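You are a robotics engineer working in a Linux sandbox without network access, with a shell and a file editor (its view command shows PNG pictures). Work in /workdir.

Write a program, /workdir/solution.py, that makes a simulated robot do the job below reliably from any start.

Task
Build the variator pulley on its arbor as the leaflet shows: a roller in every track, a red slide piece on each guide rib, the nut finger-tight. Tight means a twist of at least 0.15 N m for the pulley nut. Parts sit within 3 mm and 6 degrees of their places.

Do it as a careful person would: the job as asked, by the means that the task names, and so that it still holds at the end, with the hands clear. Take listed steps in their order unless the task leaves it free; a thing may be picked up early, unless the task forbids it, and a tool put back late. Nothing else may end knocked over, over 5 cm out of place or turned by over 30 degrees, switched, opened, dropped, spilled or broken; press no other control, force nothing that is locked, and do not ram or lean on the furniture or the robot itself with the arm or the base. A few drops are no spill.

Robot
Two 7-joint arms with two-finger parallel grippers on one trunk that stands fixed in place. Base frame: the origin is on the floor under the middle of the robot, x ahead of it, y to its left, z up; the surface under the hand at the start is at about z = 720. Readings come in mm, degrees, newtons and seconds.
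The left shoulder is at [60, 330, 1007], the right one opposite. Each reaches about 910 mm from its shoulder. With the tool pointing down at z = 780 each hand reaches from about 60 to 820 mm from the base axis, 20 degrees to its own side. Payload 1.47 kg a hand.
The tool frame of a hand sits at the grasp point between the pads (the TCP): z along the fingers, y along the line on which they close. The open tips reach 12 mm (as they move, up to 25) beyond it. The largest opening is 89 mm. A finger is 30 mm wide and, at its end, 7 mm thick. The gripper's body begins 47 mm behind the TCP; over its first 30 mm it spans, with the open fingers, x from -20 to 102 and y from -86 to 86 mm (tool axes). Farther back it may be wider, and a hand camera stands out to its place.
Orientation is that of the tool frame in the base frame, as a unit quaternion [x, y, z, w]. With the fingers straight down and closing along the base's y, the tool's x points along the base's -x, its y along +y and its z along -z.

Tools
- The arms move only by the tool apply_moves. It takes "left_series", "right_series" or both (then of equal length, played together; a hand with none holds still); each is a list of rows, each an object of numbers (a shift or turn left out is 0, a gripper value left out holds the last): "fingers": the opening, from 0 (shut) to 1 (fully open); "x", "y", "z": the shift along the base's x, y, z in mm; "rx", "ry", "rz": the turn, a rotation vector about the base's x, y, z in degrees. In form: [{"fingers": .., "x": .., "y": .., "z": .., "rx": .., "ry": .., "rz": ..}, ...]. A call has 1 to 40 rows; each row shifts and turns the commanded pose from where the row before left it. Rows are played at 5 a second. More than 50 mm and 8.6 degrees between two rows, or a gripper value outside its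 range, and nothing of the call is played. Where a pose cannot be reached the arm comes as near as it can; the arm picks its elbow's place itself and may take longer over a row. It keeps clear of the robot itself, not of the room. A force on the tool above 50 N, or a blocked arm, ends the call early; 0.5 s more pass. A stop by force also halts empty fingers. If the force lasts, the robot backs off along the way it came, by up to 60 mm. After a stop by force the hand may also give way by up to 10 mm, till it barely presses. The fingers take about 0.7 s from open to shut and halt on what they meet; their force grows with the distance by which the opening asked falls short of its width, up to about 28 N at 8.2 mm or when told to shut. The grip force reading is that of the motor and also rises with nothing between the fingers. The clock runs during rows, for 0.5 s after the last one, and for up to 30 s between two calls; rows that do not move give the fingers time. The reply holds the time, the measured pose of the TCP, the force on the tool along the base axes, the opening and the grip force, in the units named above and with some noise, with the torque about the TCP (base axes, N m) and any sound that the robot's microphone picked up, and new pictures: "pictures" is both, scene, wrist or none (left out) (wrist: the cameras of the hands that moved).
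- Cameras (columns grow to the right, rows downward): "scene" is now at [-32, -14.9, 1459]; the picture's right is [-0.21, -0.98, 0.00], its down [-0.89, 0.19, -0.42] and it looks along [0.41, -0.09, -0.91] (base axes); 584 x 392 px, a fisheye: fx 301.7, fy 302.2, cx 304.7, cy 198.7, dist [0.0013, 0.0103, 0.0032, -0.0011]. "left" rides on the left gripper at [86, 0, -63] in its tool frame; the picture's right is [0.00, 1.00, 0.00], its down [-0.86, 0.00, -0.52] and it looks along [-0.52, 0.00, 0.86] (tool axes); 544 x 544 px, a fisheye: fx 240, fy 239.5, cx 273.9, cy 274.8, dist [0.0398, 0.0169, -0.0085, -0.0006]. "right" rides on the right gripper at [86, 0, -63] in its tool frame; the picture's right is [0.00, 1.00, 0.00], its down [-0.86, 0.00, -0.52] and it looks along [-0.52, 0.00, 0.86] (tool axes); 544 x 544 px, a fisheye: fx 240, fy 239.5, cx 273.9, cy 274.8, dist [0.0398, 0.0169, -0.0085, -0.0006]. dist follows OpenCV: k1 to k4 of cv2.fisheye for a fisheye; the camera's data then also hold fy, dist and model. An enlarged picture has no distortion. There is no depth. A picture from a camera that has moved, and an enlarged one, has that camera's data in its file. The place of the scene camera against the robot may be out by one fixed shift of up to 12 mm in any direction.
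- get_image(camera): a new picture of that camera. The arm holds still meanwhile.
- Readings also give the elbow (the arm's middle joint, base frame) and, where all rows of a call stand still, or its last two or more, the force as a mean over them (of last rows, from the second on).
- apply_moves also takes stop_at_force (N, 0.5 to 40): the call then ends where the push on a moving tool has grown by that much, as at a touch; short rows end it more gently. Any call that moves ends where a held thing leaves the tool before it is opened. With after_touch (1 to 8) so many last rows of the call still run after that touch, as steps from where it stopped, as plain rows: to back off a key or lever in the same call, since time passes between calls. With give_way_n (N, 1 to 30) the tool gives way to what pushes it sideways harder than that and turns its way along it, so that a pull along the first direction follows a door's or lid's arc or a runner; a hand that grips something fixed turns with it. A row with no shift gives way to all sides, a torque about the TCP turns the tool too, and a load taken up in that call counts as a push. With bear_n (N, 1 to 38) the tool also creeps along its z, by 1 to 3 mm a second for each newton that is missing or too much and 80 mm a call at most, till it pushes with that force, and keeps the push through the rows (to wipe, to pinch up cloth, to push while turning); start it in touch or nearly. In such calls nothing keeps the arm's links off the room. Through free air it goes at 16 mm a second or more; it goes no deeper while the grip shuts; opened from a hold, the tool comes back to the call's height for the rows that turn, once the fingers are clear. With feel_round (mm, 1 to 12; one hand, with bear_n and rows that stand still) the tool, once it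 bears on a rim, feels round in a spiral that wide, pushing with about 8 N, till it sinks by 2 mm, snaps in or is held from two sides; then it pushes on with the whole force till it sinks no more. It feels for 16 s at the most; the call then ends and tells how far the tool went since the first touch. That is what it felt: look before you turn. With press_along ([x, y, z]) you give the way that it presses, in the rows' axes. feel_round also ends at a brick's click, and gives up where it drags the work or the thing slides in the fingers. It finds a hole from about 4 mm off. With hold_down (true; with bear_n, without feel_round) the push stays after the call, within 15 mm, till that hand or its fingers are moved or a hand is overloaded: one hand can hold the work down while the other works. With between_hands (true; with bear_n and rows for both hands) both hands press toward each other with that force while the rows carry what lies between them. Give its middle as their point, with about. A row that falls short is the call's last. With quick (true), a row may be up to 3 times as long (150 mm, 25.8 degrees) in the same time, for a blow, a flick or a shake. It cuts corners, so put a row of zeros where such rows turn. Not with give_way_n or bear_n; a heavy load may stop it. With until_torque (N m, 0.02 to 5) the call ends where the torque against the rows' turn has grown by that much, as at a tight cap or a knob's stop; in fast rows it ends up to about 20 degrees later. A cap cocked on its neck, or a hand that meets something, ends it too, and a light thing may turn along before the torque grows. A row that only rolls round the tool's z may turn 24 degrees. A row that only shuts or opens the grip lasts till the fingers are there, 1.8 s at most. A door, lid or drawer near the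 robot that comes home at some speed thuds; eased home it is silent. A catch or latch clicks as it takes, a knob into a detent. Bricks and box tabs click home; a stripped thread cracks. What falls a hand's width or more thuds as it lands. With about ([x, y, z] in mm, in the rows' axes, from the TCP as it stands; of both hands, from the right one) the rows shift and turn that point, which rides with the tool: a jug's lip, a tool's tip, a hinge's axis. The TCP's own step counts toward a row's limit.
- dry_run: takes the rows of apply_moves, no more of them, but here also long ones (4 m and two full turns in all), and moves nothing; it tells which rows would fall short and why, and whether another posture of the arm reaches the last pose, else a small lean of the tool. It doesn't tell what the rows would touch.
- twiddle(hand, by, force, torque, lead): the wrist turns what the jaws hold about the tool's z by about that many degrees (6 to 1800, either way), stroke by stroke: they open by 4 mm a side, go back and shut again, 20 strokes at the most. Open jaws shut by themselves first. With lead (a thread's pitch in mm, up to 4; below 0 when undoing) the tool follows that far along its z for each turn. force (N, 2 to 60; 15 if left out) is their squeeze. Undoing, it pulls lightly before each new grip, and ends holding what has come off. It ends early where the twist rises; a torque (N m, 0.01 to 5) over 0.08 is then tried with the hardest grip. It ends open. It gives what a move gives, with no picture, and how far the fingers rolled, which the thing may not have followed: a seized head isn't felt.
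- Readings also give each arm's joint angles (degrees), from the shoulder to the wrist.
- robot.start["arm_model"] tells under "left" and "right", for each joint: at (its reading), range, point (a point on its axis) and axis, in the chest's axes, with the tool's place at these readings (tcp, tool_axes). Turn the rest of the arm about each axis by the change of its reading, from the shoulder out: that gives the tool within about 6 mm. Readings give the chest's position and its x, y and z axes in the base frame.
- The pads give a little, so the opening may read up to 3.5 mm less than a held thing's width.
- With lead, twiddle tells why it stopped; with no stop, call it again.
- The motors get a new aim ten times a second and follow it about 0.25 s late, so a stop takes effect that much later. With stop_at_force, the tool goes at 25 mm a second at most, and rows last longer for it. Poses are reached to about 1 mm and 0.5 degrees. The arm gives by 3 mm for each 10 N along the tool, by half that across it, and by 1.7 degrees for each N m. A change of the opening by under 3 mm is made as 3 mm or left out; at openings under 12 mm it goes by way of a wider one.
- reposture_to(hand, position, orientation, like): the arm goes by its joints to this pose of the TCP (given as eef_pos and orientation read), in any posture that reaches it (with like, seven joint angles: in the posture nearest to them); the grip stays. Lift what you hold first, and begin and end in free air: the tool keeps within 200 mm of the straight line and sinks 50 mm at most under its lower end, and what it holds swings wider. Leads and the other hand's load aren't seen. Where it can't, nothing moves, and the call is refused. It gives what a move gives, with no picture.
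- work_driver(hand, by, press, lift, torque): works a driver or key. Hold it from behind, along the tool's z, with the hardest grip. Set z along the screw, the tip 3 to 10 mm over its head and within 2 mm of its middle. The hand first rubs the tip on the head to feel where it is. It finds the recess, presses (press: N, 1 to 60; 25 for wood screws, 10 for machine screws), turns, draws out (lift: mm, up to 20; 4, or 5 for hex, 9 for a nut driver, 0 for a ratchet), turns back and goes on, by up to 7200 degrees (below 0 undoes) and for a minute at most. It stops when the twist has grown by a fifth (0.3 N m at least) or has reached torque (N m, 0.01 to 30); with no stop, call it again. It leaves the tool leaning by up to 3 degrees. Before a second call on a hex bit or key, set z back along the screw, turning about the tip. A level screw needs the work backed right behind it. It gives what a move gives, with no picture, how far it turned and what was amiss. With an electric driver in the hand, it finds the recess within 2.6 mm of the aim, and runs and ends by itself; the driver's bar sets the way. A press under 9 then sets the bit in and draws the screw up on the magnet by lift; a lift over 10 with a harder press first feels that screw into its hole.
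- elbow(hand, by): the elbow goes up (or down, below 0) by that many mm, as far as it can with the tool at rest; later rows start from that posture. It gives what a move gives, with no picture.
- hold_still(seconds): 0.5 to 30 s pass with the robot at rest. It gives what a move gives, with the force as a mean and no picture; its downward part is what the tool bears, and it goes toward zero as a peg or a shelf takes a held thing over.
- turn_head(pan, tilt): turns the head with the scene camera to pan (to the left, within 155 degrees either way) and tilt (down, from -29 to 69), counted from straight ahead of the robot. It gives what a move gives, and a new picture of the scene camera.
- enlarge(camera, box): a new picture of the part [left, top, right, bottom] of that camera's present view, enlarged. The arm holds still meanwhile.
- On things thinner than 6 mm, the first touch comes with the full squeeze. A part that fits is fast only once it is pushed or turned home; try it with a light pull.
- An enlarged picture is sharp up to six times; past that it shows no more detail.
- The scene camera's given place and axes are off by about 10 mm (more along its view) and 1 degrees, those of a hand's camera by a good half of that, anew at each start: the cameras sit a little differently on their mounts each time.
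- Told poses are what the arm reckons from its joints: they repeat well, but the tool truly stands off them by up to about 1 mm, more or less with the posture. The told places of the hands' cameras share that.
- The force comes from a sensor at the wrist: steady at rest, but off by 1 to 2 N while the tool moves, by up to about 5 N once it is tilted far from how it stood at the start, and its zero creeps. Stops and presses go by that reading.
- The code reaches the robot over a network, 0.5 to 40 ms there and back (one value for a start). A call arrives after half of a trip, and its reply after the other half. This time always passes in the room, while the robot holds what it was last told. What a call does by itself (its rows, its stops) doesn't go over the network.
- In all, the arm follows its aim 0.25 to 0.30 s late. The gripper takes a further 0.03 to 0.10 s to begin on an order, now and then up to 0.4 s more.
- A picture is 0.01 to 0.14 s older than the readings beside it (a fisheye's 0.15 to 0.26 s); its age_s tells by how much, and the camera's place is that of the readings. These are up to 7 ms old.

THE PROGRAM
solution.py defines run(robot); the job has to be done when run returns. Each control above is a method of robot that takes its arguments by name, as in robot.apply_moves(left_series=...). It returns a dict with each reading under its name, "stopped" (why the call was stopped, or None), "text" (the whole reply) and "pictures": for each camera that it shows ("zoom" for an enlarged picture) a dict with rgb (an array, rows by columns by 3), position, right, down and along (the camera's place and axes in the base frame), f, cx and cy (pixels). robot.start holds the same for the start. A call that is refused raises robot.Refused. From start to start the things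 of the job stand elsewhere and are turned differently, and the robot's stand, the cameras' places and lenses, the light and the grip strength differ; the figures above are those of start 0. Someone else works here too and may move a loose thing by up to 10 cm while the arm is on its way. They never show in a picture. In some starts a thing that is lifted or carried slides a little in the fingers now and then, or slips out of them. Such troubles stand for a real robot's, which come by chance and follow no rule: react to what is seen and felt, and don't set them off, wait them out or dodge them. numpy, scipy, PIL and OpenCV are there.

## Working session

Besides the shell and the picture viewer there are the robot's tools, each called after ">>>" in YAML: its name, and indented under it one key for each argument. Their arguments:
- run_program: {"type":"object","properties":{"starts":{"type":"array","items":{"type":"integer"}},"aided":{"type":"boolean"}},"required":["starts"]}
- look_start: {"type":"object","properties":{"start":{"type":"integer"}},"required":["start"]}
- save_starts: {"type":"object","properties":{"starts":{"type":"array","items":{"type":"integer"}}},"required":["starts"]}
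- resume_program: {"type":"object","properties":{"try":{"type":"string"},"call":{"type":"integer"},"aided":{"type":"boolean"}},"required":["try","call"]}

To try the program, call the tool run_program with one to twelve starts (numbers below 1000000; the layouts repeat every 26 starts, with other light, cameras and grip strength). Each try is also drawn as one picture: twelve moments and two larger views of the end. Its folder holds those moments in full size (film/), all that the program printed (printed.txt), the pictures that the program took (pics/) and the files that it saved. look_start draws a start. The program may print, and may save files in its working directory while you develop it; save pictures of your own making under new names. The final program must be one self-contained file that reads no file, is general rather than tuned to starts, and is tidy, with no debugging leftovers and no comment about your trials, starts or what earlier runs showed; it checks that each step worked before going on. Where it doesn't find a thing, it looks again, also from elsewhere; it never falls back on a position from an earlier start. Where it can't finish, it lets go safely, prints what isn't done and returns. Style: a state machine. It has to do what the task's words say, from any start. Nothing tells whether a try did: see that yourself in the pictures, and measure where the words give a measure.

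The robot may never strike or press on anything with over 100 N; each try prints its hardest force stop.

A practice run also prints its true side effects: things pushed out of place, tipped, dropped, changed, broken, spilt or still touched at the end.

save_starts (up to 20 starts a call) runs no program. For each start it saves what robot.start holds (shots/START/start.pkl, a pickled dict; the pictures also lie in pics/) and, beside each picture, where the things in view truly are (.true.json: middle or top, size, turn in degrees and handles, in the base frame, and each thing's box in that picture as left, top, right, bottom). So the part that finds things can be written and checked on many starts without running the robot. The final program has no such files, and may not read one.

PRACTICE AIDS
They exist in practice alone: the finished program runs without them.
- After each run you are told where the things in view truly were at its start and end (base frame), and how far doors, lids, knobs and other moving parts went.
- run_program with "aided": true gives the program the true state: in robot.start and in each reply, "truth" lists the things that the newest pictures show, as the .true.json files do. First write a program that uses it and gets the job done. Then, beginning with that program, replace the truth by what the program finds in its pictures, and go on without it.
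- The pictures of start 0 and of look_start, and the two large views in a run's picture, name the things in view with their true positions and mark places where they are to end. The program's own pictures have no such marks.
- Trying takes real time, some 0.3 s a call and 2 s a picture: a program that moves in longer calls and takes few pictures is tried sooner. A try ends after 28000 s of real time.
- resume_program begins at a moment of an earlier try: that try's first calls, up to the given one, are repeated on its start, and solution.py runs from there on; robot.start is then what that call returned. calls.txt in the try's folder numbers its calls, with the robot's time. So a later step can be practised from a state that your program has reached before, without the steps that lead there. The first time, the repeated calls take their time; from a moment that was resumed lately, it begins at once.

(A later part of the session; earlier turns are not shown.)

```bash
cd /workdir/dev/src; cat 40_plan* 30_arm*
```

```text
# ---------------------------------------------------------------- grips

@dataclass(eq=False)
class Grips:
    """Ways to hold a part across one width: tool poses in the part's frame, and how weak each is.

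    Grips that are not final only serve to set the part down in a better way. In grazing ones the
    fingers bear on what the part lies on. slack is how much wider they are on their way in.
    """

    width: float
    poses: np.ndarray
    costs: np.ndarray
    final: bool = True
    grazing: bool = False
    slack: float = 5.0

    @property
    def opening(self):
        return self.width + self.slack


def pinches(width, patch, pitches, frames=spins(1), rolls=(0,), floor=-np.inf, final=True):
    """Grips along the frames' y on a patch of (x, z) points, with the pads' corners above the floor."""
    patch, poses, costs = np.insert(np.array(patch, float), 1, 0, axis=1), [], []
    for pitch, roll, side, bite in itertools.product(pitches, rolls, spread(10.5, 3.5), (3, 4.3, 5.5, 7.5, 10, 15)):
        tool = turn(roll * X) @ turn(pitch * Y) @ turn(180 * X)
        x, _, z = place(inverse(tool), patch).T
        middle, tip = x[z < z.min() + bite].mean() + side, z.min() + bite
        depth = np.minimum(tip - z, PAD_HALF - np.abs(x - middle)).max()
        lowest = place(tool, [(middle - PAD_HALF, 0, tip), (middle + PAD_HALF, 0, tip)])[:, 2].min()
        if depth > min(2.5, 0.7 * np.ptp(patch[:, 2])) and lowest > floor and tip < z.max() + 6:
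            poses += [frame @ tool @ shift(middle, 0, tip - tip_depth(width)) for frame in frames]
            costs += [16 / depth + abs(roll) / 6 + abs(side) / 14] * len(frames)
    return Grips(width, np.array(poses), np.array(costs), final)


def stripe(z0, z1, half_width=0.0):
    return lattice(spread(half_width, max(half_width / 2, 1)), np.linspace(z0, z1, 15))


def on_corner(point, spin, pitch, opening):
    """A tool pose, pitched in the plane of the pads, that has the pads' lower corners to both sides of a point."""
    return tool_pose(point, spin) @ turn(pitch * Y) @ shift(math.copysign(PAD_HALF, pitch), 0, -tip_depth(opening))


RIM_PINCHES = np.array([on_corner((-np.sign(pitch), 0, -0.4), 0, pitch, 26) for pitch in (-35, -24, -13, 13, 24, 35)])
GRIPS = {
    WASHER: [pinches(26, stripe(-1, 1), spread(18, 6), rolls=spread(14, 7)), Grips(26, RIM_PINCHES, np.full(6, 8.0), grazing=True)],
    SLEEVE: [pinches(20, stripe(-14, 14), spread(60, 7.5))],
    PULLEY: [pinches(31.15, stripe(18, 24, 6), spread(8, 4), spins(2), floor=18),
             pinches(31.15, stripe(18, 24, 6), spread(50, 10), spins(2), floor=18, final=False)],
    PLATE: [pinches(36, stripe(3, 10.2), spread(28, 7), spins(8, 120), floor=2.6),
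            pinches(36, stripe(3, 10.2), spread(60, 10), spins(8, 120), floor=2.6, final=False)],
    ROLLER: [pinches(13, ring(7.4, 0, 24)[:, :2], [0], [turn(90 * X)]),
             pinches(16, stripe(-6, 6), spread(90, 10), final=False)],
    SLIDE: [pinches(13, stripe(-8, 8, 5), spread(21, 7), spins(2)),
            pinches(13, stripe(-8, 8, 5), spread(90, 10), spins(2), final=False),
            pinches(11, stripe(-8, 8, 6), spread(90, 10), spins(4)[1::2], final=False)],
    NUT: [pinches(19.1, stripe(4, 12, 4), spread(60, 10), floor=1),
          pinches(25.2, stripe(0, 1.3), spread(180, 10), spins(4, 60), final=False)],
}
TURNING_GRIPS = Grips(19.1, tool_pose((0, 0, 4.5 + tip_depth(19.1)), 0)[None], np.zeros(1))
SHAFT_GRIPS = pinches(11.8, stripe(55, 79), spread(40, 10))
TOPPLE = 17.0
CHANCE = np.random.default_rng(0)


def tight_grips(thing, grips, relief, arms):
    """Grips for a wedged part: like the usual ones but varied by chance, narrow, and only as deep as there is room."""
    alike, count, slack = thing.kind.alike(thing.pose), 30000, 3.0
    true = CHANCE.choice(alike, count) @ CHANCE.choice(grips.poses, count)
    true = true[np.isfinite([arm.strain(true) for arm in arms]).any(0)]
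    skews = CHANCE.normal(0, 5, (len(true), 3))
    poses = turned(true, skews, thing.middle)
    poses[:, :3, 3] += poses[:, :3, 0] * CHANCE.uniform(-8, 8, (len(true), 1))
    poses[:, 2, 3] += np.maximum(0.5 - relief.hand_gaps(poses, grips.width + slack, least=-15), 0)
    skin, patches = place(thing.pose, thing.kind.shape.strewn(1500)), []
    for ideal, pose in zip(true, poses):
        across, (x, y, z) = (skin - origin(ideal)) @ ideal[:3, 1], place(inverse(pose), skin).T
        between = (np.abs(x) < PAD_HALF - 0.7) & (z < tip_depth(grips.width) - 0.7)
        passes = (np.abs(y[between]) < (grips.width + slack) / 2 - 0.8).all()
        patches.append(passes * min((between & (side * across > grips.width / 2 - 0.7)).sum() for side in (-1, 1)))
    best = [i for i in np.argsort(patches)[-200:] if patches[i] >= 6]
    return Grips(grips.width, inverse(alike[0]) @ poses[best], 50 / np.sqrt(np.take(patches, best)), False, slack=slack)


def backed(pose, way):
    """The tool pose so far up the steepest line in the plane of the pads."""
    return shift(way * unit(Z - pose[2, 1] * pose[:3, 1])) @ pose


def eased(poses, middles):
    """The tool poses, those that lean far turned a little more upright about the middle of the held part."""
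    pitch = np.degrees(np.arctan2(poses[..., 2, 0], -poses[..., 2, 2]))
    far = np.abs(pitch) > 25
    poses = turned(poses, poses[..., :3, 1] * (-TOPPLE * np.sign(pitch) * far)[..., None], middles)
    poses[..., 2, 3] += 1.5 * far
    return poses


class Choices:
    """The tool poses for each grip at each pose of a part, and what each costs either arm.

    Where the hand has no room, the part may be held higher by as much as it may fall. On the bench
    it may be set down on its edge, since it rights itself.
    """

    def __init__(self, arms, relief, grips, part_poses, fall=0.0, on_edge=False):
        self.relief, self.grips = relief, grips
        self.poses = np.asarray(part_poses)[None] @ grips.poses[:, None]
        if on_edge:
            self.poses = eased(self.poses, origin(part_poses))
        strains = [arm.strain(self.poses) for arm in arms]
        usable = np.isfinite(strains).any(0)
        lack = np.full(usable.shape, np.inf)
        lack[usable] = np.maximum(1.2 - relief.hand_gaps(self.poses[usable], grips.opening, least=-fall), 0)
        usable, self.lifts = lack <= fall + 1, np.minimum(lack, fall)
        self.poses[..., 2, 3] += self.lifts
        room = np.where(usable, 3 * (lack - self.lifts) + 0.3 * self.lifts, np.inf)
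        for margin in (4, 2):
            usable[usable] = relief.hand_gaps(self.poses[usable], grips.opening, margin, least=0) < 0
            room[usable] += 0.8
        self.costs = {arm: strain + room for arm, strain in zip(arms, strains)}

    def vet(self, arm, grip):
        """The cheapest tool pose for a grip if the arm truly gets there; if not, all like it are struck out."""
        pose = self.poses[grip, self.costs[arm][grip].argmin()]
        way_in = [backed(pose, way) for way in (6, 12, 18, 24, 40)] + [arm.over(pose, back) for back in (0, 35)]
        if self.relief.hand_gaps(way_in, self.grips.opening).min() > 0 and arm.hover(pose) is not None:
            return pose
        self.costs[arm][np.abs(self.poses[..., :3, :3] - pose[:3, :3]).max((-1, -2)) < 0.06] = np.inf
        return None

    def best(self, arm):
        """The best tool pose, the nearer to the present one the better; None if there is none."""
        self.costs[arm] += self.grips.costs[:, None] + 1.5 * np.linalg.norm(self.poses[..., :3, 0] - arm.pose[:3, 0], axis=-1)
        while np.isfinite(self.costs[arm].min()):
            pose = self.vet(arm, self.costs[arm].min(1).argmin())
            if pose is not None:
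                return pose
        return None


@dataclass(eq=False)
class Carry:
    """How a part is taken and where it is put: to its seat, or else down on the bench."""

    arm: Arm
    thing: Thing
    grips: Grips
    pick: np.ndarray
    put: np.ndarray
    to_seat: bool
    in_hand: np.ndarray = None


def plan_carry(bench, arms, thing, seat, whim, tight=False):
    """The cheapest carry that gets a part to its seat or nearer to it; the first arm is preferred.

    whim adds chance to the costs, so that what has failed is not tried in just the same way again.
    """
    relief, options, detour = bench.relief(without=thing), [], 2
    targets = list(bench.targets(thing, seat, relief))
    for grips in GRIPS[thing.kind]:
        grips = tight_grips(thing, grips, relief, arms) if tight else grips
        if not len(grips.costs):
            continue
        picks = Choices(arms, relief, grips, thing.kind.alike(thing.pose))
        for (to_seat, poses, fall), detours in list(zip(targets, (0, 1, 4)))[not grips.final:]:
            puts = Choices(arms, relief, grips, poses, fall, detours == 1 and not thing.kind.big)
            if to_seat:
                detour = 4 + min(12, *[(grips.costs + 1.5 * costs.min(1)).min() for costs in puts.costs.values()])
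            options += [(arm, picks, puts, to_seat, rank + detour * detours + whim * CHANCE.random(len(grips.costs)))
                        for rank, arm in enumerate(arms)]
    for _ in range(150 if options else 0):
        totals = [picks.grips.costs + picks.costs[arm].min(1) + 1.5 * puts.costs[arm].min(1) + extra
                  for arm, picks, puts, _, extra in options]
        best = np.argmin([total.min() for total in totals])
        if np.isinf(totals[best].min()):
            break
        (arm, picks, puts, to_seat, _), grip = options[best], totals[best].argmin()
        pick, put = picks.vet(arm, grip), puts.vet(arm, grip)
        if pick is not None and put is not None:
            return Carry(arm, thing, picks.grips, pick, put, to_seat)
    return None if tight else plan_carry(bench, arms, thing, seat, whim, tight=True)


def plan_nudge(bench, arm, thing):
    """The first and last tool pose of a push, picked by chance, in which a corner of the shut fingers shifts a part."""
    draws = CHANCE.uniform([-3, -3, 0, 0, 0, 0], [3, 3, 0.7 * thing.kind.shape.radius, 360, 50, 360], (3000, 6))
    lasts = np.array([on_corner(thing.middle + draw[:3], *draw[3:5], 0) for draw in draws])
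    ways = np.array([shift(22 * heading(draw[5])) - np.eye(4) for draw in draws])
    costs = arm.strain(lasts) + draws[:, 2]
    costs[bench.relief().hand_gaps(lasts - ways, 0) < 1] = np.inf
    relief = bench.relief(without=thing)
    for i in np.argsort(costs)[:np.isfinite(costs).sum()]:
        poses = np.linspace(lasts[i] - ways[i], lasts[i], 8)
        if relief.hand_gaps(poses, 0).min() > 1 and arm.hover(poses[0]) is not None:
            return poses[0], poses[-1]
    raise Trouble(f"there is no way to get at the {thing.kind.name}")
# ---------------------------------------------------------------- arms

ROW_SHIFT, ROW_TURN, TRUST = 45.0, 8.0, 0.3
LEAST_STRETCH, FULL_STRETCH, CRUISE = 295.0, 638.0, TABLE + 160
TIGHT = 0.25
UPRIGHT_POSTURE = np.array([0.0, -8.0, 0.0, 126.0, 0.0, 62.0, 0.0])


class Trouble(Exception):
    """A step did not go as planned; the state machine takes a fresh look."""


class Knock(Trouble):
    """The arm met something where there should have been free air."""


def waypoints(start, goal, step=ROW_SHIFT):
    """Poses one row apart from start to goal."""
    (spin0, lean0), (spin1, lean1) = spin_and_lean(start), spin_and_lean(goal)
    spin = wrap(spin1 - spin0)
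    swing = abs(spin) + np.linalg.norm(lean1 - lean0)
    count = max(1, math.ceil(distance(start, goal) / step), math.ceil(swing / ROW_TURN))
    return [tool_pose(origin(start) + t * (origin(goal) - origin(start)), spin0 + t * spin,
                      lean0 + t * (lean1 - lean0)) for t in np.arange(1, count + 1) / count]


class Arm:
    """One arm: its readings, a model of its joints, and its moves."""

    def __init__(self, robot, name):
        self.robot, self.name = robot, name
        model = robot.start["arm_model"][name]
        chest = np.array(robot.start["chest position"])
        self.rest = np.array(model["at"])
        self.limits = np.array(model["range"])
        self.pivots, self.axes = np.array(model["point"]) + chest, unit(model["axis"])
        self.rest_pose = shift(np.array(model["tcp"]) + chest)
        self.rest_pose[:3, :3] = Rotation.from_matrix(np.transpose(model["tool_axes"])).as_matrix()
        self.shoulder = self.pivots[0]
        self.sense = np.sign(self.axes[0, 2])
        self.lens = robot.start["pictures"][name]
        self.read(robot.start)
        self.aim = self.pose
        self.mounts = [inverse(self.pose) @ told_pose(self.lens)]
        self.mount_error, self.grey = np.eye(4), None
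        side = np.sign(self.shoulder[1])
        self.home = tool_pose((400, 430 * side, 1000), 120 * side)

    def read(self, reply):
        name = self.name
        self.pose = shift(reply[name + "_eef_pos"])
        self.pose[:3, :3] = Rotation.from_quat(reply[name + "_orientation"]).as_matrix()
        self.joints = np.array(reply[name + "_joint angles"])
        self.force = np.array(reply[name + "_force"])
        self.torque = np.array(reply[name + "_wrist_torque"])
        self.opening = reply[name + "_grip_width"]
        self.squeeze = reply[name + "_grasp_force"]
        return reply

    def forward(self, joints):
        """The tool's pose at these joint angles, and the joints' pivots and axes."""
        carried, pivots, axes = np.eye(4), np.empty((7, 3)), np.empty((7, 3))
        for i in range(7):
            pivots[i], axes[i] = place(carried, self.pivots[i]), carried[:3, :3] @ self.axes[i]
            joint = turn((joints[i] - self.rest[i]) * self.axes[i])
            joint[:3, 3] = self.pivots[i] - joint[:3, :3] @ self.pivots[i]
            carried = carried @ joint
        return carried @ self.rest_pose, pivots, axes

    def follow(self, joints, poses):
        """The joint angles after following the poses with least joint motion; None where that fails."""
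        joints = np.array(joints, float)
        for goal in poses:
            for _ in range(12):
                pose, pivots, axes = self.forward(joints)
                miss = np.r_[origin(goal) - origin(pose), 300 * np.radians(rotation_vector(goal @ inverse(pose)))]
                if np.linalg.norm(miss) < 0.7:
                    break
                jacobian = np.vstack([np.cross(axes, origin(pose) - pivots).T, 300 * axes.T])
                joints += np.degrees(jacobian.T @ np.linalg.solve(jacobian @ jacobian.T + 25 * np.eye(6), miss))
            else:
                return None
            clear = np.minimum(joints - self.limits[:, 0], self.limits[:, 1] - joints)
            if clear.min() < 2 or not 26 < joints[3] < 153 or pivots[:, 2].min() < TABLE + 85:
                return None
        return joints

    def upright(self, goal):
        """The posture high over the bench, elbow up, from which the goal lies straight ahead."""
        bearing = azimuth(origin(goal) - 250 * goal[:3, 2] - self.shoulder)
        joints = UPRIGHT_POSTURE.copy()
        joints[0] = self.sense * np.clip(bearing, -60, 60)
        joints[6] = np.clip(self.sense * wrap(self.sense * joints[0] - spin_and_lean(goal)[0]), -170, 170)
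        return joints

    def posture(self, goal):
        """The joint angles, elbow up, that reach the goal; None if it is out of reach."""
        joints = self.upright(goal)
        return self.follow(joints, waypoints(self.forward(joints)[0], goal, 90))

    def strain(self, poses):
        """How awkward tool poses are: leaning, cramped, near full stretch or near the end of the wrist's roll."""
        axis = poses[..., :3, 2]
        wrist = origin(poses) - 247 * axis - self.shoulder
        along = (wrist * axis).sum(-1)
        across = wrist - along[..., None] * axis
        stretch = np.hypot(along, np.linalg.norm(across, axis=-1) - 76)
        roll, lean = (np.degrees(np.arccos(np.clip(cosine, -1, 1)))
                      for cosine in ((unit(across) * poses[..., :3, 0]).sum(-1), -axis[..., 2]))
        excess = np.maximum(stretch + 20 - FULL_STRETCH, (LEAST_STRETCH + 60 - stretch) / 3)
        strain = lean / 20 + np.maximum(excess, 0) / 10 + np.maximum(roll - 145, 0) / 15
        return np.where((excess < 20) & (roll < 168) & (lean < 66), strain, np.inf)

    def over(self, pose, back):
        """The pose at cruising height, drawn back so far towards the shoulder."""
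        inwards = unit((self.shoulder - origin(pose)) * [1, 1, 0])
        return at(pose, np.r_[pose[:2, 3], max(CRUISE, pose[2, 3] + 25)] + back * inwards)

    def hover(self, pose):
        """A pose high over the pose, from which the arm can go down to it; None if there is none."""
        for back in (0, 15, 35):
            high = self.over(pose, back)
            joints = self.posture(high) if np.isfinite(self.strain(high)) else None
            if joints is not None:
                return None if self.follow(joints, [raised(pose, 25), pose]) is None else high
        return None

    def reposture(self, joints, split=True):
        """Moves by the joints; a way that is refused is gone in parts, with the upper arm raised first."""
        pose = self.forward(joints)[0]
        quaternion = Rotation.from_matrix(pose[:3, :3]).as_quat()
        try:
            stop = self.read(self.robot.reposture_to(hand=self.name, position=origin(pose).tolist(),
                                                     orientation=quaternion.tolist(), like=joints.tolist()))["stopped"]
        except self.robot.Refused as refusal:
            stop = refusal
            if split:
                for between in np.linspace([self.joints[0], 0, self.joints[2], 115, *self.joints[4:]], joints, 4):
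                    self.reposture(between, split=False)
                return
        self.aim = self.pose if stop else pose
        if stop:
            raise Trouble(f"the {self.name} arm could not change its posture: {stop}")

    def travel(self, goal, relief, step=ROW_SHIFT):
        """Moves high over the bench: straight if that ends in a good posture, else by the joints."""
        def clear(poses):
            return relief.hand_gaps(poses, FULL_OPENING, 4).min() > 12

        joints = self.posture(goal)
        if joints is None:
            raise Trouble(f"the {self.name} arm cannot reach {origin(goal).round()}")
        rows = waypoints(self.pose, goal)
        after = self.follow(self.joints, rows)
        if after is None or len(rows) > 14 or np.abs(after - joints).max() > 25 or not clear(rows):
            if not clear([self.forward(between)[0] for between in np.linspace(self.joints, joints, 30)]):
                self.reposture(self.upright(self.pose))
                self.reposture(self.upright(goal))
            self.reposture(joints)
        else:
            self.go(goal, step=step)

    def play(self, poses, opening=None, **options):
        """Moves through the poses, a row each. Returns why it stopped early, or None.

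        The rows are steps of the commanded pose, so the arm keeps a reckoning of that as its aim.
        """
        for first in range(0, len(poses), 40):
            rows = []
            for pose in poses[first:first + 40]:
                step = np.r_[origin(pose) - origin(self.aim), rotation_vector(pose @ inverse(self.aim))]
                rows.append(dict(zip(("x", "y", "z", "rx", "ry", "rz"), step.round(4).tolist())))
                self.aim = pose
            if opening is not None:
                rows[0]["fingers"] = float(np.clip(opening / FULL_OPENING, 0, 1))
            stop = self.read(self.robot.apply_moves(**{self.name + "_series": rows}, **options))["stopped"]
            if stop:
                return stop
        return None

    def go(self, *goals, opening=None, step=ROW_SHIFT):
        """Moves through free air. Where the tool comes to rest corrects the reckoning of its aim a little."""
        stop = self.play([row for a, b in zip((self.aim, *goals), goals) for row in waypoints(a, b, step)], opening)
        if stop or distance(self.pose, self.aim) > 12:
            self.aim = self.pose
            stop = stop or f"the {self.name} arm fell short"
            raise Knock(stop) if "force" in stop or "blocked" in stop else Trouble(stop)
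        self.aim = at(turn(TRUST * rotation_vector(self.pose @ inverse(self.aim))) @ self.aim,
                      (1 - TRUST) * origin(self.aim) + TRUST * origin(self.pose))

    def feel(self, goal, force, step=2.0):
        """Moves slowly to the goal. Returns whether it met something on the way."""
        way = unit(origin(goal) - origin(self.aim))
        met = bool(self.play(waypoints(self.aim, goal, step), stop_at_force=force))
        if met:
            self.aim = shift(way * ((origin(self.pose) - origin(goal)) @ way)) @ goal
        return met

    def feel_round(self):
        """Lets a part that bears on the end of the shaft find it, and slides it down."""
        self.play([self.aim], bear_n=3, feel_round=3, press_along=[0, 0, -1])
        self.aim = self.pose

    def grip(self, opening):
        self.play([self.aim], opening)

    def twiddle(self, by):
        """Turns the nut along its thread. Returns how far that went down, and whether the twist rose to the one asked."""
        reply = self.read(self.robot.twiddle(hand=self.name, by=by, torque=TIGHT, lead=math.copysign(PITCH, by)))
        self.aim = self.pose
        return reply.get("fingers rolled", 0) * PITCH / 360, "torque asked" in (reply["stopped"] or "")

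    def rest_for(self, seconds=0.5):
        self.read(self.robot.hold_still(seconds=seconds))

    def mount(self):
        """The camera's told pose in the tool frame."""
        mounts = np.array(self.mounts)
        mount = shift(mounts[:, :3, 3].mean(0))
        mount[:3, :3] = Rotation.from_matrix(mounts[:, :3, :3]).mean().as_matrix()
        return mount

    def look(self, points, margin=0.0):
        """An enlarged picture of the points, with a margin in mm around them."""
        camera = self.pose @ self.mount() @ self.mount_error
        local = place(inverse(camera), np.reshape(points, (-1, 3)))
        pixels = fisheye_pixels(self.lens, local)
        half = np.ptp(pixels, axis=0).max() / 2 + margin * self.lens["f"] / np.linalg.norm(local, axis=1).min()
        half = np.clip(half, 44, 170)
        size = self.lens["rgb"].shape[1::-1]
        middle = np.clip((pixels.min(0) + pixels.max(0)) / 2, half, np.subtract(size, half + 1))
        frame = np.r_[middle - half, middle + half].round().astype(int).tolist()
        picture = self.robot.enlarge(camera=self.name, box=frame)["pictures"]["zoom"]
        view = View(picture, self.mount_error)
        self.mounts.append(inverse(self.pose) @ view.told)
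        view.tool, view.opening, view.grey = view.told @ inverse(self.mount()), self.opening, self.grey
        return view

    def calibrate(self):
        """Finds the camera's true mount and colour cast."""
        self.rest_for()
        views = [self.look([place(self.pose, (0, side * FULL_OPENING / 2, -4))], 38) for side in (-1, 1)]
        mount, score = true_mount(views, self.mount())
        if score < 0.25:
            raise Trouble(f"the {self.name} camera does not show its fingers clearly")
        self.mount_error, self.grey = inverse(self.mount()) @ mount, grey_of(views)

    def vantages(self, point, far, ahead, sides, relief, spin):
        """Tool poses near that spin that show a point to the camera from so far, from angles to either side."""
        outwards = unit((point - self.shoulder) * [1, 1, 0])
        sights = [shift(-origin(self.mount()) - far * unit([-ahead, math.tan(math.radians(side)), 1])) for side in sides]
        twists, leans_ = lattice(spread(180, 15), [-20, -10, 0, 10, 20, 30, 40]).T
        poses = np.array([tool_pose(point, spin + twist, lean * np.cross(outwards, Z)) @ sights
                          for twist, lean in zip(twists, leans_)])
        costs = self.strain(poses).max(1) + np.abs(twists) / 90
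        for i in np.argsort(costs)[:np.isfinite(costs).sum()]:
            if relief.hand_gaps(poses[i], FULL_OPENING, 4).min() > 15 and all(self.posture(p) is not None for p in poses[i]):
                return sorted(poses[i], key=lambda pose: distance(pose, self.pose))
        return []
```

```bash
cd /workdir/dev/src; cat 20_view* 25_hand* 10_mesh*; cat ../hook.py
```

```text
# ---------------------------------------------------------------- pictures

def told_pose(picture):
    pose = shift(picture["position"])
    pose[:3, :3] = Rotation.from_matrix(np.stack([picture[k] for k in ("right", "down", "along")], 1)).as_matrix()
    return pose


def fisheye_pixels(lens, local):
    off_axis = np.maximum(np.hypot(local[:, 0], local[:, 1]), 1e-9)
    theta = np.arctan2(off_axis, local[:, 2])
    bent = theta * (1 + sum(k * theta ** (2 * i + 2) for i, k in enumerate(lens["dist"])))
    return local[:, :2] * (bent / off_axis)[:, None] * [lens["f"], lens["fy"]] + [lens["cx"], lens["cy"]]


def sample(image, pixels):
    """Bilinear values of an image at an array of pixels of shape (rows, columns, 2)."""
    return cv2.remap(image, pixels.astype(np.float32), None, cv2.INTER_LINEAR)


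class View:
    """An enlarged picture with its pinhole camera, and the tool pose, opening and load of its hand."""

    def __init__(self, picture, mount_error):
        self.rgb = np.ascontiguousarray(picture["rgb"])
        self.f, self.centre = picture["f"], np.array([picture["cx"], picture["cy"]])
        self.told = told_pose(picture)
        self.pose = self.told @ mount_error
        self.tool = self.opening = self.load = self.grey = None
        self.gradients, self.cache = {}, {}

    def project(self, points):
        local = place(inverse(self.pose), points)
        return self.centre + self.f * local[..., :2] / np.maximum(local[..., 2:], 1.0)

    def inside(self, pixels, margin=2.0):
        return ((pixels >= margin) & (pixels <= np.subtract(self.rgb.shape[1::-1], 1 + margin))).all(-1)

    def rays(self, pixels):
        flat = (np.asarray(pixels, float) - self.centre) / self.f
        return unit(np.concatenate([flat, np.ones_like(flat[..., :1])], -1) @ self.pose[:3, :3].T)

    def on_level(self, pixels, z):
        """Where the pixels' rays reach the height z."""
        rays, eye = self.rays(pixels), origin(self.pose)
        return eye + rays * (z - eye[2]) / np.minimum(rays[..., 2:], -1e-3)

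    def scale(self, point):
        """Pixels to the mm at a point."""
        return self.f / max(place(inverse(self.pose), point)[2], 1.0)

    def gradient(self, blur):
        """The colour gradients along columns and rows, in units of the picture's own grain."""
        if blur not in self.gradients:
            smooth = cv2.GaussianBlur(np.log(self.rgb.astype(np.float32) + 30), (0, 0), blur)
            dx, dy = (cv2.Sobel(smooth, cv2.CV_32F, *order) / 8 for order in ((1, 0), (0, 1)))
            grain = max(float(np.median(np.sqrt((dx ** 2 + dy ** 2).sum(2)))), 0.004 / blur)
            self.gradients[blur] = dx / grain, dy / grain
        return self.gradients[blur]

    def contrast(self, pixels, normals, offsets, blur):
        """How strong an edge across the normals is at each offset from the pixels."""
        spots = pixels[:, None] + offsets[:, None] * normals[:, None]
        dx, dy = (sample(g, spots) for g in self.gradient(blur))
        nx, ny = (normals[:, k, None, None].astype(np.float32) for k in range(2))
        across = np.sqrt(((dx * nx + dy * ny) ** 2).sum(2))
        along = np.sqrt(((dx * ny - dy * nx) ** 2).sum(2))
        return across, np.maximum(across - 1.5 * along, 0)

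    def crests(self):
        """How clear an edge runs through each pixel (0 to 1), and twice the angle of its normal."""
        if "crests" not in self.cache:
            dx, dy = self.gradient(1.3)
            cosine, sine = (dx ** 2 - dy ** 2).sum(2), 2 * (dx * dy).sum(2)
            power, doubled = np.hypot(cosine, sine), np.arctan2(sine, cosine)
            grid = np.indices(power.shape)[::-1].transpose(1, 2, 0)
            normal = np.stack([np.cos(doubled / 2), np.sin(doubled / 2)], -1)
            crest = (power >= sample(power, grid + normal)) & (power >= sample(power, grid - normal))
            self.cache["crests"] = crest * power / (power + 25), doubled
        return self.cache["crests"]

    def nearness(self, reach):
        """For each of eight directions of the normal, how near a clear edge is: 0 to 1, fading over reach pixels."""
        reach = max(2, round(reach))
        if reach not in self.cache:
            clear, doubled = self.crests()
            disc = cv2.getStructuringElement(cv2.MORPH_ELLIPSE, (reach | 1, reach | 1))
            layers = [cv2.dilate(clear * np.maximum(np.cos(doubled - k * math.pi / 4), 0) ** 3, disc) for k in range(8)]
            self.cache[reach] = np.float16([cv2.GaussianBlur(layer, (0, 0), reach / 3) for layer in layers])
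        return self.cache[reach]


def in_sight(points, view, screens):
    """Which points a view shows. screens are the (shape, pose) pairs that may be in the way."""
    seen = view.inside(view.project(points), 3)
    for screen, pose in [*screens, *hand_screens(view)]:
        back = inverse(pose)
        seen[seen] = ~screen.hides(place(back, origin(view.pose)), place(back, points[seen]))
    return seen


def visible_edges(shape, pose, view, screens, step):
    """Edge points of the shape that the view shows (shape frame), their pixels and pixel normals."""
    points, directions = shape.edges(place(inverse(pose), origin(view.pose)), step)
    world = place(pose, points)
    pixels, seen = view.project(world), in_sight(world, view, screens)
    along = view.project(world + 0.1 * directions @ pose[:3, :3].T) - pixels
    seen &= np.linalg.norm(along, axis=1) > 0.025 * view.scale(origin(pose))
    return points[seen], pixels[seen], unit(along[seen, ::-1] * [1, -1])


def edge_peaks(view, pixels, normals, reach, blur, keep=4):
    """Offsets and strengths (0 to 1) of the strongest edges within reach along each normal."""
    spacing = max(0.5, blur / 2)
    count = math.ceil(reach / spacing) + 1
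    offsets = np.arange(-count, count + 1) * spacing
    across, aligned = view.contrast(pixels, normals, offsets, blur)
    before, here, after = across[:, :-2], across[:, 1:-1], across[:, 2:]
    strength = np.where((here > before) & (here >= after), aligned[:, 1:-1] ** 2, 0)
    strength = strength / (strength + 12)
    found = offsets[1:-1] + spacing * np.clip(0.5 * (before - after) / np.minimum(before - 2 * here + after, -1e-6), -1, 1)
    best = np.argsort(-strength, 1)[:, :keep]
    return np.take_along_axis(found, best, 1), np.take_along_axis(strength, best, 1)


def soft_match(offsets, strengths, moved, sigma):
    """For edge points moved along their normals: how far the likeliest edges lie, and how sure that is."""
    gaps = offsets - moved[:, None]
    weights = strengths * np.exp(-0.5 * (gaps / sigma) ** 2)
    total = weights.sum(1)
    return (weights * gaps).sum(1) / (total + 1e-9), total / (total + 0.3), weights.max(1)


def fit(shape, pose, views, screens=(), reach=3.0, loose=(5, 5, 5, 20, 20, 20), points=260):
    """Fits the shape's edges to the pictures. Returns the pose, and the share of edges found in the worst direction.

    reach is how far the edges may lie from where they are expected, and loose how far the pose may
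    be off, along and about the base axes.
    """
    start, stiffness = pose, 1 / np.square(np.maximum(loose, 1e-3))
    step = max(0.7, 14 * shape.radius / points)
    while True:
        lines, middle = [], origin(pose)
        for view in views:
            scale = view.scale(middle)
            fine = max(1.5 / scale, 0.2)
            sigma = max(reach / 2, fine) * scale
            local, pixels, normals = visible_edges(shape, pose, view, screens, step)
            if len(local) > 5:
                blur = 1.3 if sigma < 6 else 2.6
                lines.append((view, scale, sigma, local, pixels, normals,
                              *edge_peaks(view, pixels, normals, 2.5 * sigma, blur)))
        if not lines:
            return pose, 0.0
        for narrow in (1.0, 1.0, 0.8, 0.65):
            drift = np.r_[origin(pose) - origin(start), rotation_vector(pose @ inverse(start))]
            matrix, pull, found, wanted = np.diag(stiffness), -stiffness * drift, np.zeros((2, 2)), np.eye(2)
            for view, scale, sigma, local, pixels, normals, offsets, strengths in lines:
                world = place(pose, local)
                now = view.project(world)
                gap, sure, best = soft_match(offsets, strengths, ((now - pixels) * normals).sum(1), sigma * narrow)
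                depth = (world - origin(view.pose)) @ view.pose[:3, 2]
                slope = np.c_[view.f * normals, -((now - view.centre) * normals).sum(1)] @ view.pose[:3, :3].T
                slope /= depth[:, None]
                rows = np.c_[slope, np.radians(np.cross(world - origin(pose), slope))]
                weighted = rows * (sure / (2 * sigma) ** 2)[:, None]
                matrix, pull = matrix + weighted.T @ rows, pull + weighted.T @ gap
                found, wanted = found + (normals.T * best) @ normals, wanted + normals.T @ normals
            change = np.linalg.solve(matrix, pull)
            pose = shift(change[:3]) @ turn_about(origin(pose), change[3:]) @ pose
        if reach < 0.3:
            return pose, float(np.linalg.eigvals(np.linalg.solve(wanted, found)).real.min())
        reach *= 0.55


def search(shape, poses, offsets, views, screens=(), reach=1.5):
    """Tries each pose at each offset. Returns (score, pose at its best offset) pairs, the best first."""
    found = []
    for pose in poses:
        total, count = np.zeros(len(offsets)), 5
        for view in views:
            points, _, normals = visible_edges(shape, pose, view, screens, shape.radius / 6)
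            pixels = view.project(place(pose, points) + offsets[:, None])
            inside = view.inside(pixels)
            column, row = np.moveaxis((pixels * inside[..., None] + 0.5).astype(int), -1, 0)
            layer = np.round(np.arctan2(normals[:, 1], normals[:, 0]) * 8 / math.pi).astype(int) % 8
            nearness = view.nearness(reach * view.scale(origin(poses[0])))
            total, count = total + (nearness[layer, row, column] * inside).sum(1, float), count + len(points)
        found.append((total.max() / count, shift(offsets[total.argmax()]) @ pose))
    return sorted(found, key=lambda pair: -pair[0])
# ---------------------------------------------------------------- the hand

FULL_OPENING, PAD_HALF = 88.8, 15.0


def tip_depth(opening):
    """How far the finger tips reach beyond the tool's origin: they swing on 55 mm links."""
    return math.sqrt(55.0 ** 2 - (opening / 2 - 8.9) ** 2) - 29.9


def rounded(half_width, z0, z1, radius):
    """The outline of a rectangle with rounded corners."""
    x, low, high = half_width - radius, z0 + radius, z1 - radius
    return [np.add(centre, radius * heading(90 * k + 30 * i)[:2])
            for k, centre in enumerate(((x, high), (-x, high), (-x, low), (x, low))) for i in range(4)]


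def finger_poses(opening):
    """The fingers' frames in the tool frame: the origin in the middle of a pad's lower edge, y outwards."""
    splay = turn_about((0, 0, -20), 0.15 * X)
    return [turn(side * Z) @ shift(0, opening / 2, tip_depth(opening)) @ splay for side in (0, 180)]


FINGER_SOLIDS = [slab(rounded(14.73, -38.45, -0.95, 2.9), 0.11, 2.2), slab(rounded(15.74, -38.55, 0.35, 3.5), 2.2, 7.2),
                 box(-7.67, 7.67, 6, 14.15, -36, -11.1)]
FINGER_SCREEN = Shape(box(-16.2, 16.2, -0.35, 7.8, -40, 0.8), box(-8.3, 8.3, 6, 15, -40, -10.5), box(-15, 15, 2, 36, -75, -38))


def hand_screens(view):
    """What of its own hand, and of the part in it, is in a camera's way."""
    if view.tool is None:
        return []
    load = [(view.load.kind.shape, view.tool @ view.load.pose)] if view.load else []
    return load + [(FINGER_SCREEN, view.tool @ pose) for pose in finger_poses(view.opening)]


def true_mount(views, mount):
    """The camera's true pose in the tool frame and the quality of that fit, from pictures of the open fingers."""
    fingers = Shape(*[place(pose, faces) for pose in finger_poses(views[0].opening) for faces in FINGER_SOLIDS])
    for view in views:
        view.pose, view.tool = mount, None
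    offsets = lattice(spread(14, 1.4), spread(14, 1.4), spread(24, 3)) @ mount[:3, :3].T
    pose = search(fingers, [np.eye(4)], offsets, views, reach=2.0)[0][1]
    pose, score = fit(fingers, pose, views, reach=2.0, loose=(5, 5, 5, 1, 1, 1), points=1500)
    return inverse(pose) @ mount, score


def shell(x0, x1, y0, y1, z0, z1, step):
    """Points at most a step apart on the faces of a box."""
    low, high = (x0, y0, z0), (x1, y1, z1)
    points = lattice(*[np.linspace(a, b, math.ceil((b - a) / step) + 1) for a, b in zip(low, high)])
    return points[((points == low) | (points == high)).any(1)]


@lru_cache
def hand_points(opening, coarse=1):
    """Points on the fingers and on the rest of the hand, in the tool frame."""
    finger = np.r_[shell(-15.3, 15.3, 0, 7.2, -16, 0, 2.6 * coarse), shell(-15.3, 15.3, 0, 7.2, -38, -20, 4 * coarse),
                   shell(-8, 8, 9, 11, -9, -6, 3 * coarse), shell(-8, 8, 11, 14.2, -36, -11, 4 * coarse)]
    knuckle = shell(-16, 16, 2, 38, -70, -40, 8 * coarse)
    body = np.r_[shell(-20, 20, -84, 84, -77, -47, 12 * coarse), shell(-42, 42, -66, 66, -290, -77, 22 * coarse),
                 shell(20, 112, -26, 26, -100, -47, 12 * coarse)]
    fingers, knuckles = (np.concatenate([place(pose, part) for pose in finger_poses(opening)]) for part in (finger, knuckle))
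    return fingers, np.r_[knuckles, body]
# ---------------------------------------------------------------- shapes

def solid(*rings):
    """Triangles of the closed surface through rings of equal length; the last ring joins the first."""
    a = np.array(rings, float)
    b, c = np.roll(a, -1, 1), np.roll(a, -1, 0)
    d = np.roll(b, -1, 0)
    faces = np.concatenate([np.stack(f, 2).reshape(-1, 3, 3) for f in ((a, b, d), (a, d, c))])
    area = np.linalg.norm(np.cross(faces[:, 1] - faces[:, 0], faces[:, 2] - faces[:, 0]), axis=1)
    faces = faces[area > 1e-6]
    return faces if np.linalg.det(faces).sum() > 0 else faces[:, ::-1]


def ring(radius, z, sides=48):
    t = np.arange(sides) * 2 * math.pi / sides
    return np.stack([radius * np.cos(t), radius * np.sin(t), np.full(sides, z)], 1)


def lathe(profile, sides=48):
    return solid(*[ring(radius, z, sides) for radius, z in profile])


def slab(outline, y0, y1, hub=None):
    """An outline in x and z, drawn out along y. All its corners are in sight of the hub."""
    hub = np.mean(outline, 0) if hub is None else hub
    middle = [hub] * len(outline)
    return solid(*[[(x, y, z) for x, z in corners]
                   for corners, y in ((middle, y0), (outline, y0), (outline, y1), (middle, y1))])


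def box(x0, x1, y0, y1, z0, z1):
    return slab([(x0, z0), (x1, z0), (x1, z1), (x0, z1)], y0, y1)


def around(faces, count, start=0.0):
    """Copies of a solid, evenly spaced about z."""
    return [place(turn((start + 360 * i / count) * Z), faces) for i in range(count)]


class Shape:
    """A union of solids that can tell which of its edges are seen from a point. Covers are what may lie on it."""

    def __init__(self, *solids, covers=()):
        self.faces, self.covers = np.concatenate(solids), covers
        areas = np.cross(self.faces[:, 1] - self.faces[:, 0], self.faces[:, 2] - self.faces[:, 0])
        self.normals, self.areas = unit(areas), np.linalg.norm(areas, axis=1)
        self.corners = np.unique(self.faces.reshape(-1, 3).round(4), axis=0)
        self.middle = Z * (self.corners.min(0) + self.corners.max(0)) / 2
        self.radius = float(np.linalg.norm(self.corners - self.middle, axis=1).max())
        ends, sides, first = [], [], 0
        for faces in solids:
            unmatched = {}
            for i, face in enumerate(faces.round(4).tolist()):
                for k in range(3):
                    a, b = tuple(face[k - 1]), tuple(face[k])
                    if (b, a) in unmatched:
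                        ends.append((a, b))
                        sides.append((first + i, unmatched.pop((b, a))))
                    else:
                        unmatched[a, b] = first + i
            first += len(faces)
        self.ends, self.sides = np.array(ends), np.array(sides)
        self.sharp = (self.normals[self.sides[:, 0]] * self.normals[self.sides[:, 1]]).sum(1) < 0.85

    def facing(self, eye):
        return ((eye - self.faces[:, 0]) * self.normals).sum(1) > 1e-3

    def hides(self, eye, points):
        """Which points lie behind the shape, seen from the eye."""
        rays = points - eye
        far = np.linalg.norm(rays, axis=1)
        hidden = np.zeros(len(points), bool)
        near = np.linalg.norm(np.cross(rays, self.middle - eye), axis=1) < self.radius * far
        if near.any():
            dual = np.linalg.inv(self.faces[self.facing(eye)] - eye).astype(np.float32)
            a, b, c = (rays[near].astype(np.float32) @ dual[:, :, k].T for k in range(3))
            hidden[near] = ((a >= 0) & (b >= 0) & (c >= 0) & (a + b + c > 1 + 0.25 / far[near, None])).any(1)
        return hidden

    def shows(self, eye, points):
        return ~np.any([shape.hides(eye, points) for shape in (self, *self.covers)], 0)

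    def strewn(self, count, weights=1.0):
        """Points strewn over the faces."""
        chance, shares = np.random.default_rng(0), self.areas * weights
        faces = chance.choice(self.faces, count, p=shares / shares.sum())
        return (chance.dirichlet(np.ones(3), count)[..., None] * faces).sum(1)

    def specks(self, eye):
        """Points strewn evenly over what the eye sees of the shape."""
        points = self.strewn(200, np.maximum(((eye - self.faces[:, 0]) * self.normals).sum(1), 0))
        return points[self.shows(eye, points)]

    def edges(self, eye, step):
        """Points about a step apart on the visible creases and contours, and their directions."""
        front = self.facing(eye)[self.sides]
        ends = self.ends[(front[:, 0] != front[:, 1]) | (self.sharp & front[:, 0])]
        span = ends[:, 1] - ends[:, 0]
        length = np.linalg.norm(span, axis=1)
        total = np.cumsum(length)
        marks = np.arange(step / 2, total[-1], step)
        which = np.searchsorted(total, marks)
        points = ends[which, 1] - span[which] * ((total[which] - marks) / length[which])[:, None]
        seen = self.shows(eye, points)
        return points[seen], unit(span[which])[seen]
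import io as _io, base64 as _b64, zlib as _zlib, traceback as _tb
_KINDS = {k.name: k for k in (*SMALL_PARTS, *BIG_THINGS)}
_R = [None]; _JOB = [None]
class _P(_pickle.Pickler):
    def persistent_id(s, o):
        if isinstance(o, Kind): return ('k', o.name)
        if isinstance(o, Seat): return ('s', SEATS.index(o))
        if isinstance(o, Tap): return ('r',)
        if isinstance(o, State): return ('e', o.name)
        if isinstance(o, type) and o.__name__ in globals() and globals()[o.__name__] is o: return ('c', o.__name__)
        if isinstance(o, np.ndarray) and o.dtype == np.uint8 and o.ndim == 3: return ('i', o.shape)
class _U(_pickle.Unpickler):
    def persistent_load(s, p):
        return {'k': lambda: _KINDS[p[1]], 's': lambda: SEATS[p[1]], 'r': lambda: _R[0], 'e': lambda: State[p[1]], 'c': lambda: globals()[p[1]], 'i': lambda: np.zeros(p[1], np.uint8)}[p[0]]()
def _ps(p):
    return '[%.1f %.1f %.1f] tilt %.1f yaw %.1f' % (*p[:3, 3], angle(p[:3, 2], Z), azimuth(p[:, 0]))
def _ts(p):
    s, l = spin_and_lean(p)
    return '[%.1f %.1f %.1f] spin %.0f lean %.0f@%.0f' % (*p[:3, 3], s, np.linalg.norm(l), azimuth(p[:, 2]))
def _dp(a, b):
    d = inverse(a) @ b
    return 'd[%.2f %.2f %.2f] r[%.1f %.1f %.1f]' % (*d[:3, 3], *rotation_vector(d))
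def _wrap(owner, name, after):
    old = owner[name] if isinstance(owner, dict) else getattr(owner, name)
    def new(*a, **k):
        t = _time.process_time(); r = old(*a, **k); after(r, _time.process_time() - t, *a); return r
    owner.__setitem__(name, new) if isinstance(owner, dict) else setattr(owner, name, new)
_FITS = []
def _hooks():
    G = globals()
    _wrap(Arm, 'look', lambda v, t, arm, pts, *a: log('   view', save_view(v, arm=arm.name, P=np.array(pts), grey=v.grey, call=_R[0].n, state=_JOB[0].state.name), 'call', _R[0].n, np.round(pts[0])))
    _wrap(G, 'fit', lambda r, t, shape, pose, *a: _FITS.append((shape, pose, r)))
    _wrap(G, 'true_mount', lambda r, t, v, m: log('   mount', _dp(m, r[0]), '%.2f' % r[1]))
    _wrap(G, 'locate', lambda r, t, kind, point, *a: (log('   locate', kind.name, np.round(point), _ps(r.pose), 'score %.2f' % r.score, 't %.1f' % t), _FITS.clear()))
    _wrap(G, 'pose_in_hand', lambda r, t, kind, e, *a: (log('   in hand', kind.name, 'd', origin(r[0]) - origin(e), 'r', rotation_vector(r[0] @ inverse(e)), 'score %.2f' % r[1]), _FITS.clear()))
    _wrap(G, 'plan_carry', lambda c, t, *a: log('   plan', *((c.arm.name, c.thing.kind.name, 'w', c.grips.width, 'seat' if c.to_seat else 'STAGE', 'pick', _ts(c.pick), 'put', _ts(c.put), 'part in tool', origin(inverse(c.pick) @ c.thing.pose)) if c else (None,)), 't %.1f' % t))
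    def fits(tag):
        def show(r, t, *a):
            for shape, pose, (p, sc) in _FITS[:2]: log('  ', tag, *[n for n, k in _KINDS.items() if k.shape is shape], _ps(p), _dp(pose, p), 'score %.2f' % sc)
            _FITS.clear()
        return show
    _wrap(Bench, 'track_assembly', fits('track')); _wrap(Bench, 'sight', lambda r, t, b, s, *a: (_FITS.clear(), log('   sight', r.kind.name, _ps(r.pose), _dp(b.seat_pose(s), r.pose), 'score %.2f' % r.score))); _wrap(Bench, 'study', lambda *a: _FITS.clear()); _wrap(G, 'plan_nudge', lambda r, t, *a: log('   nudge', _ts(r[0]), _ts(r[1]), 't %.1f' % t))
    _wrap(Bench, 'note_leads', lambda r, t, b, v, *a: (v.tool is None and save_view(v, grey=v.grey, arm='head'), log('   leads', *['%s(%.0f,%.0f)%.1f' % (l.colour, *l.point[:2], l.likeness) for l in b.leads])))
    _wrap(Job, 'replan_put', lambda r, t, j: log('   put', j.carry.to_seat, _ts(j.carry.put)))
Bench.berth = 0
RESUME = None; STOP = lambda job: False; ON_RESUME = lambda job: None
def _peek(blob): return _U(_io.BytesIO(_zlib.decompress(_b64.b64decode(blob)))).load().arm
FUMBLE = {}; _DICE = np.random.default_rng()
def _fumble(job):
    c = job.carry
    if job.state is State.AIM and job.holding and FUMBLE.get(SEATS.index(job.seat), 0) > 0:
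        FUMBLE[SEATS.index(job.seat)] -= 1
        high = job.arm.hover(c.put); off = _DICE.uniform(0, 70 if c.thing.kind.big else 35) * unit(origin(job.arm.pose) - origin(high))
        job.arm.travel(shift(off) @ high, job.bench.relief(), step=25)
        log('!! FUMBLE', off.round()); job.arm.grip(c.grips.width + 8); job.arm.grip(0)
def run(robot):
    robot = _R[0] = Tap(robot); _hooks()
    if RESUME:
        robot.clock, robot.n, name, blob = min(RESUME, key=lambda r: abs(r[0] - robot.start['clock']) + distance(shift(robot.start.get(_peek(r[3]).name + '_eef_pos', origin(_peek(r[3]).pose))), _peek(r[3]).pose))
        job = _U(_io.BytesIO(_zlib.decompress(_b64.b64decode(blob)))).load(); job.name = name; job.built0 = len(job.bench.built); job.steps = 0
        log('resumed', name, robot.n)
        for arm in job.arms:
            if arm.name + '_eef_pos' in robot.start: arm.read(robot.start)
        _JOB[0] = job; ON_RESUME(job)
    else: job = _JOB[0] = Job(robot)
    snaps = {}; t0 = _time.time()
    try:
        while job.state is not State.DONE:
            b = _io.BytesIO(); _P(b).dump(job); snaps[robot.n] = _zlib.compress(b.getvalue()); _pickle.dump(snaps, open('snaps.pkl', 'wb'))
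            log('==', job.state.name, job.seat and '%s %d' % (job.seat.kind.name, SEATS.index(job.seat)), 'call', robot.n, 'clock', robot.clock, 'real %.0f' % (_time.time() - t0))
            if robot.truth and job.seat and job.troubles and job.state.name in ('PICK', 'RECOVER', 'NUDGE', 'WITHDRAW'):
                log('   truth', *['%s t%s' % (np.round(t['centre']).astype(int), t.get('tilt')) for t in robot.truth if 'centre' in t and job.seat.kind.name.split()[-1] in t['name'].replace('pulley ', '') and 'board' not in t['name']])
            if STOP(job) or _os.path.exists('/workdir/STOP'): break
            _fumble(job); job.step()
    except Exception:
        log(_tb.format_exc()); print(_tb.format_exc()[-500:])
    print('built', len(job.bench.built))
_print = print
def print(*a, **k):
    if 'file' in k or str(a[0]).startswith('built'): _print(*a, **k)
    if 'file' not in k: _print('!!', *a, file=_LOG, flush=True)
```

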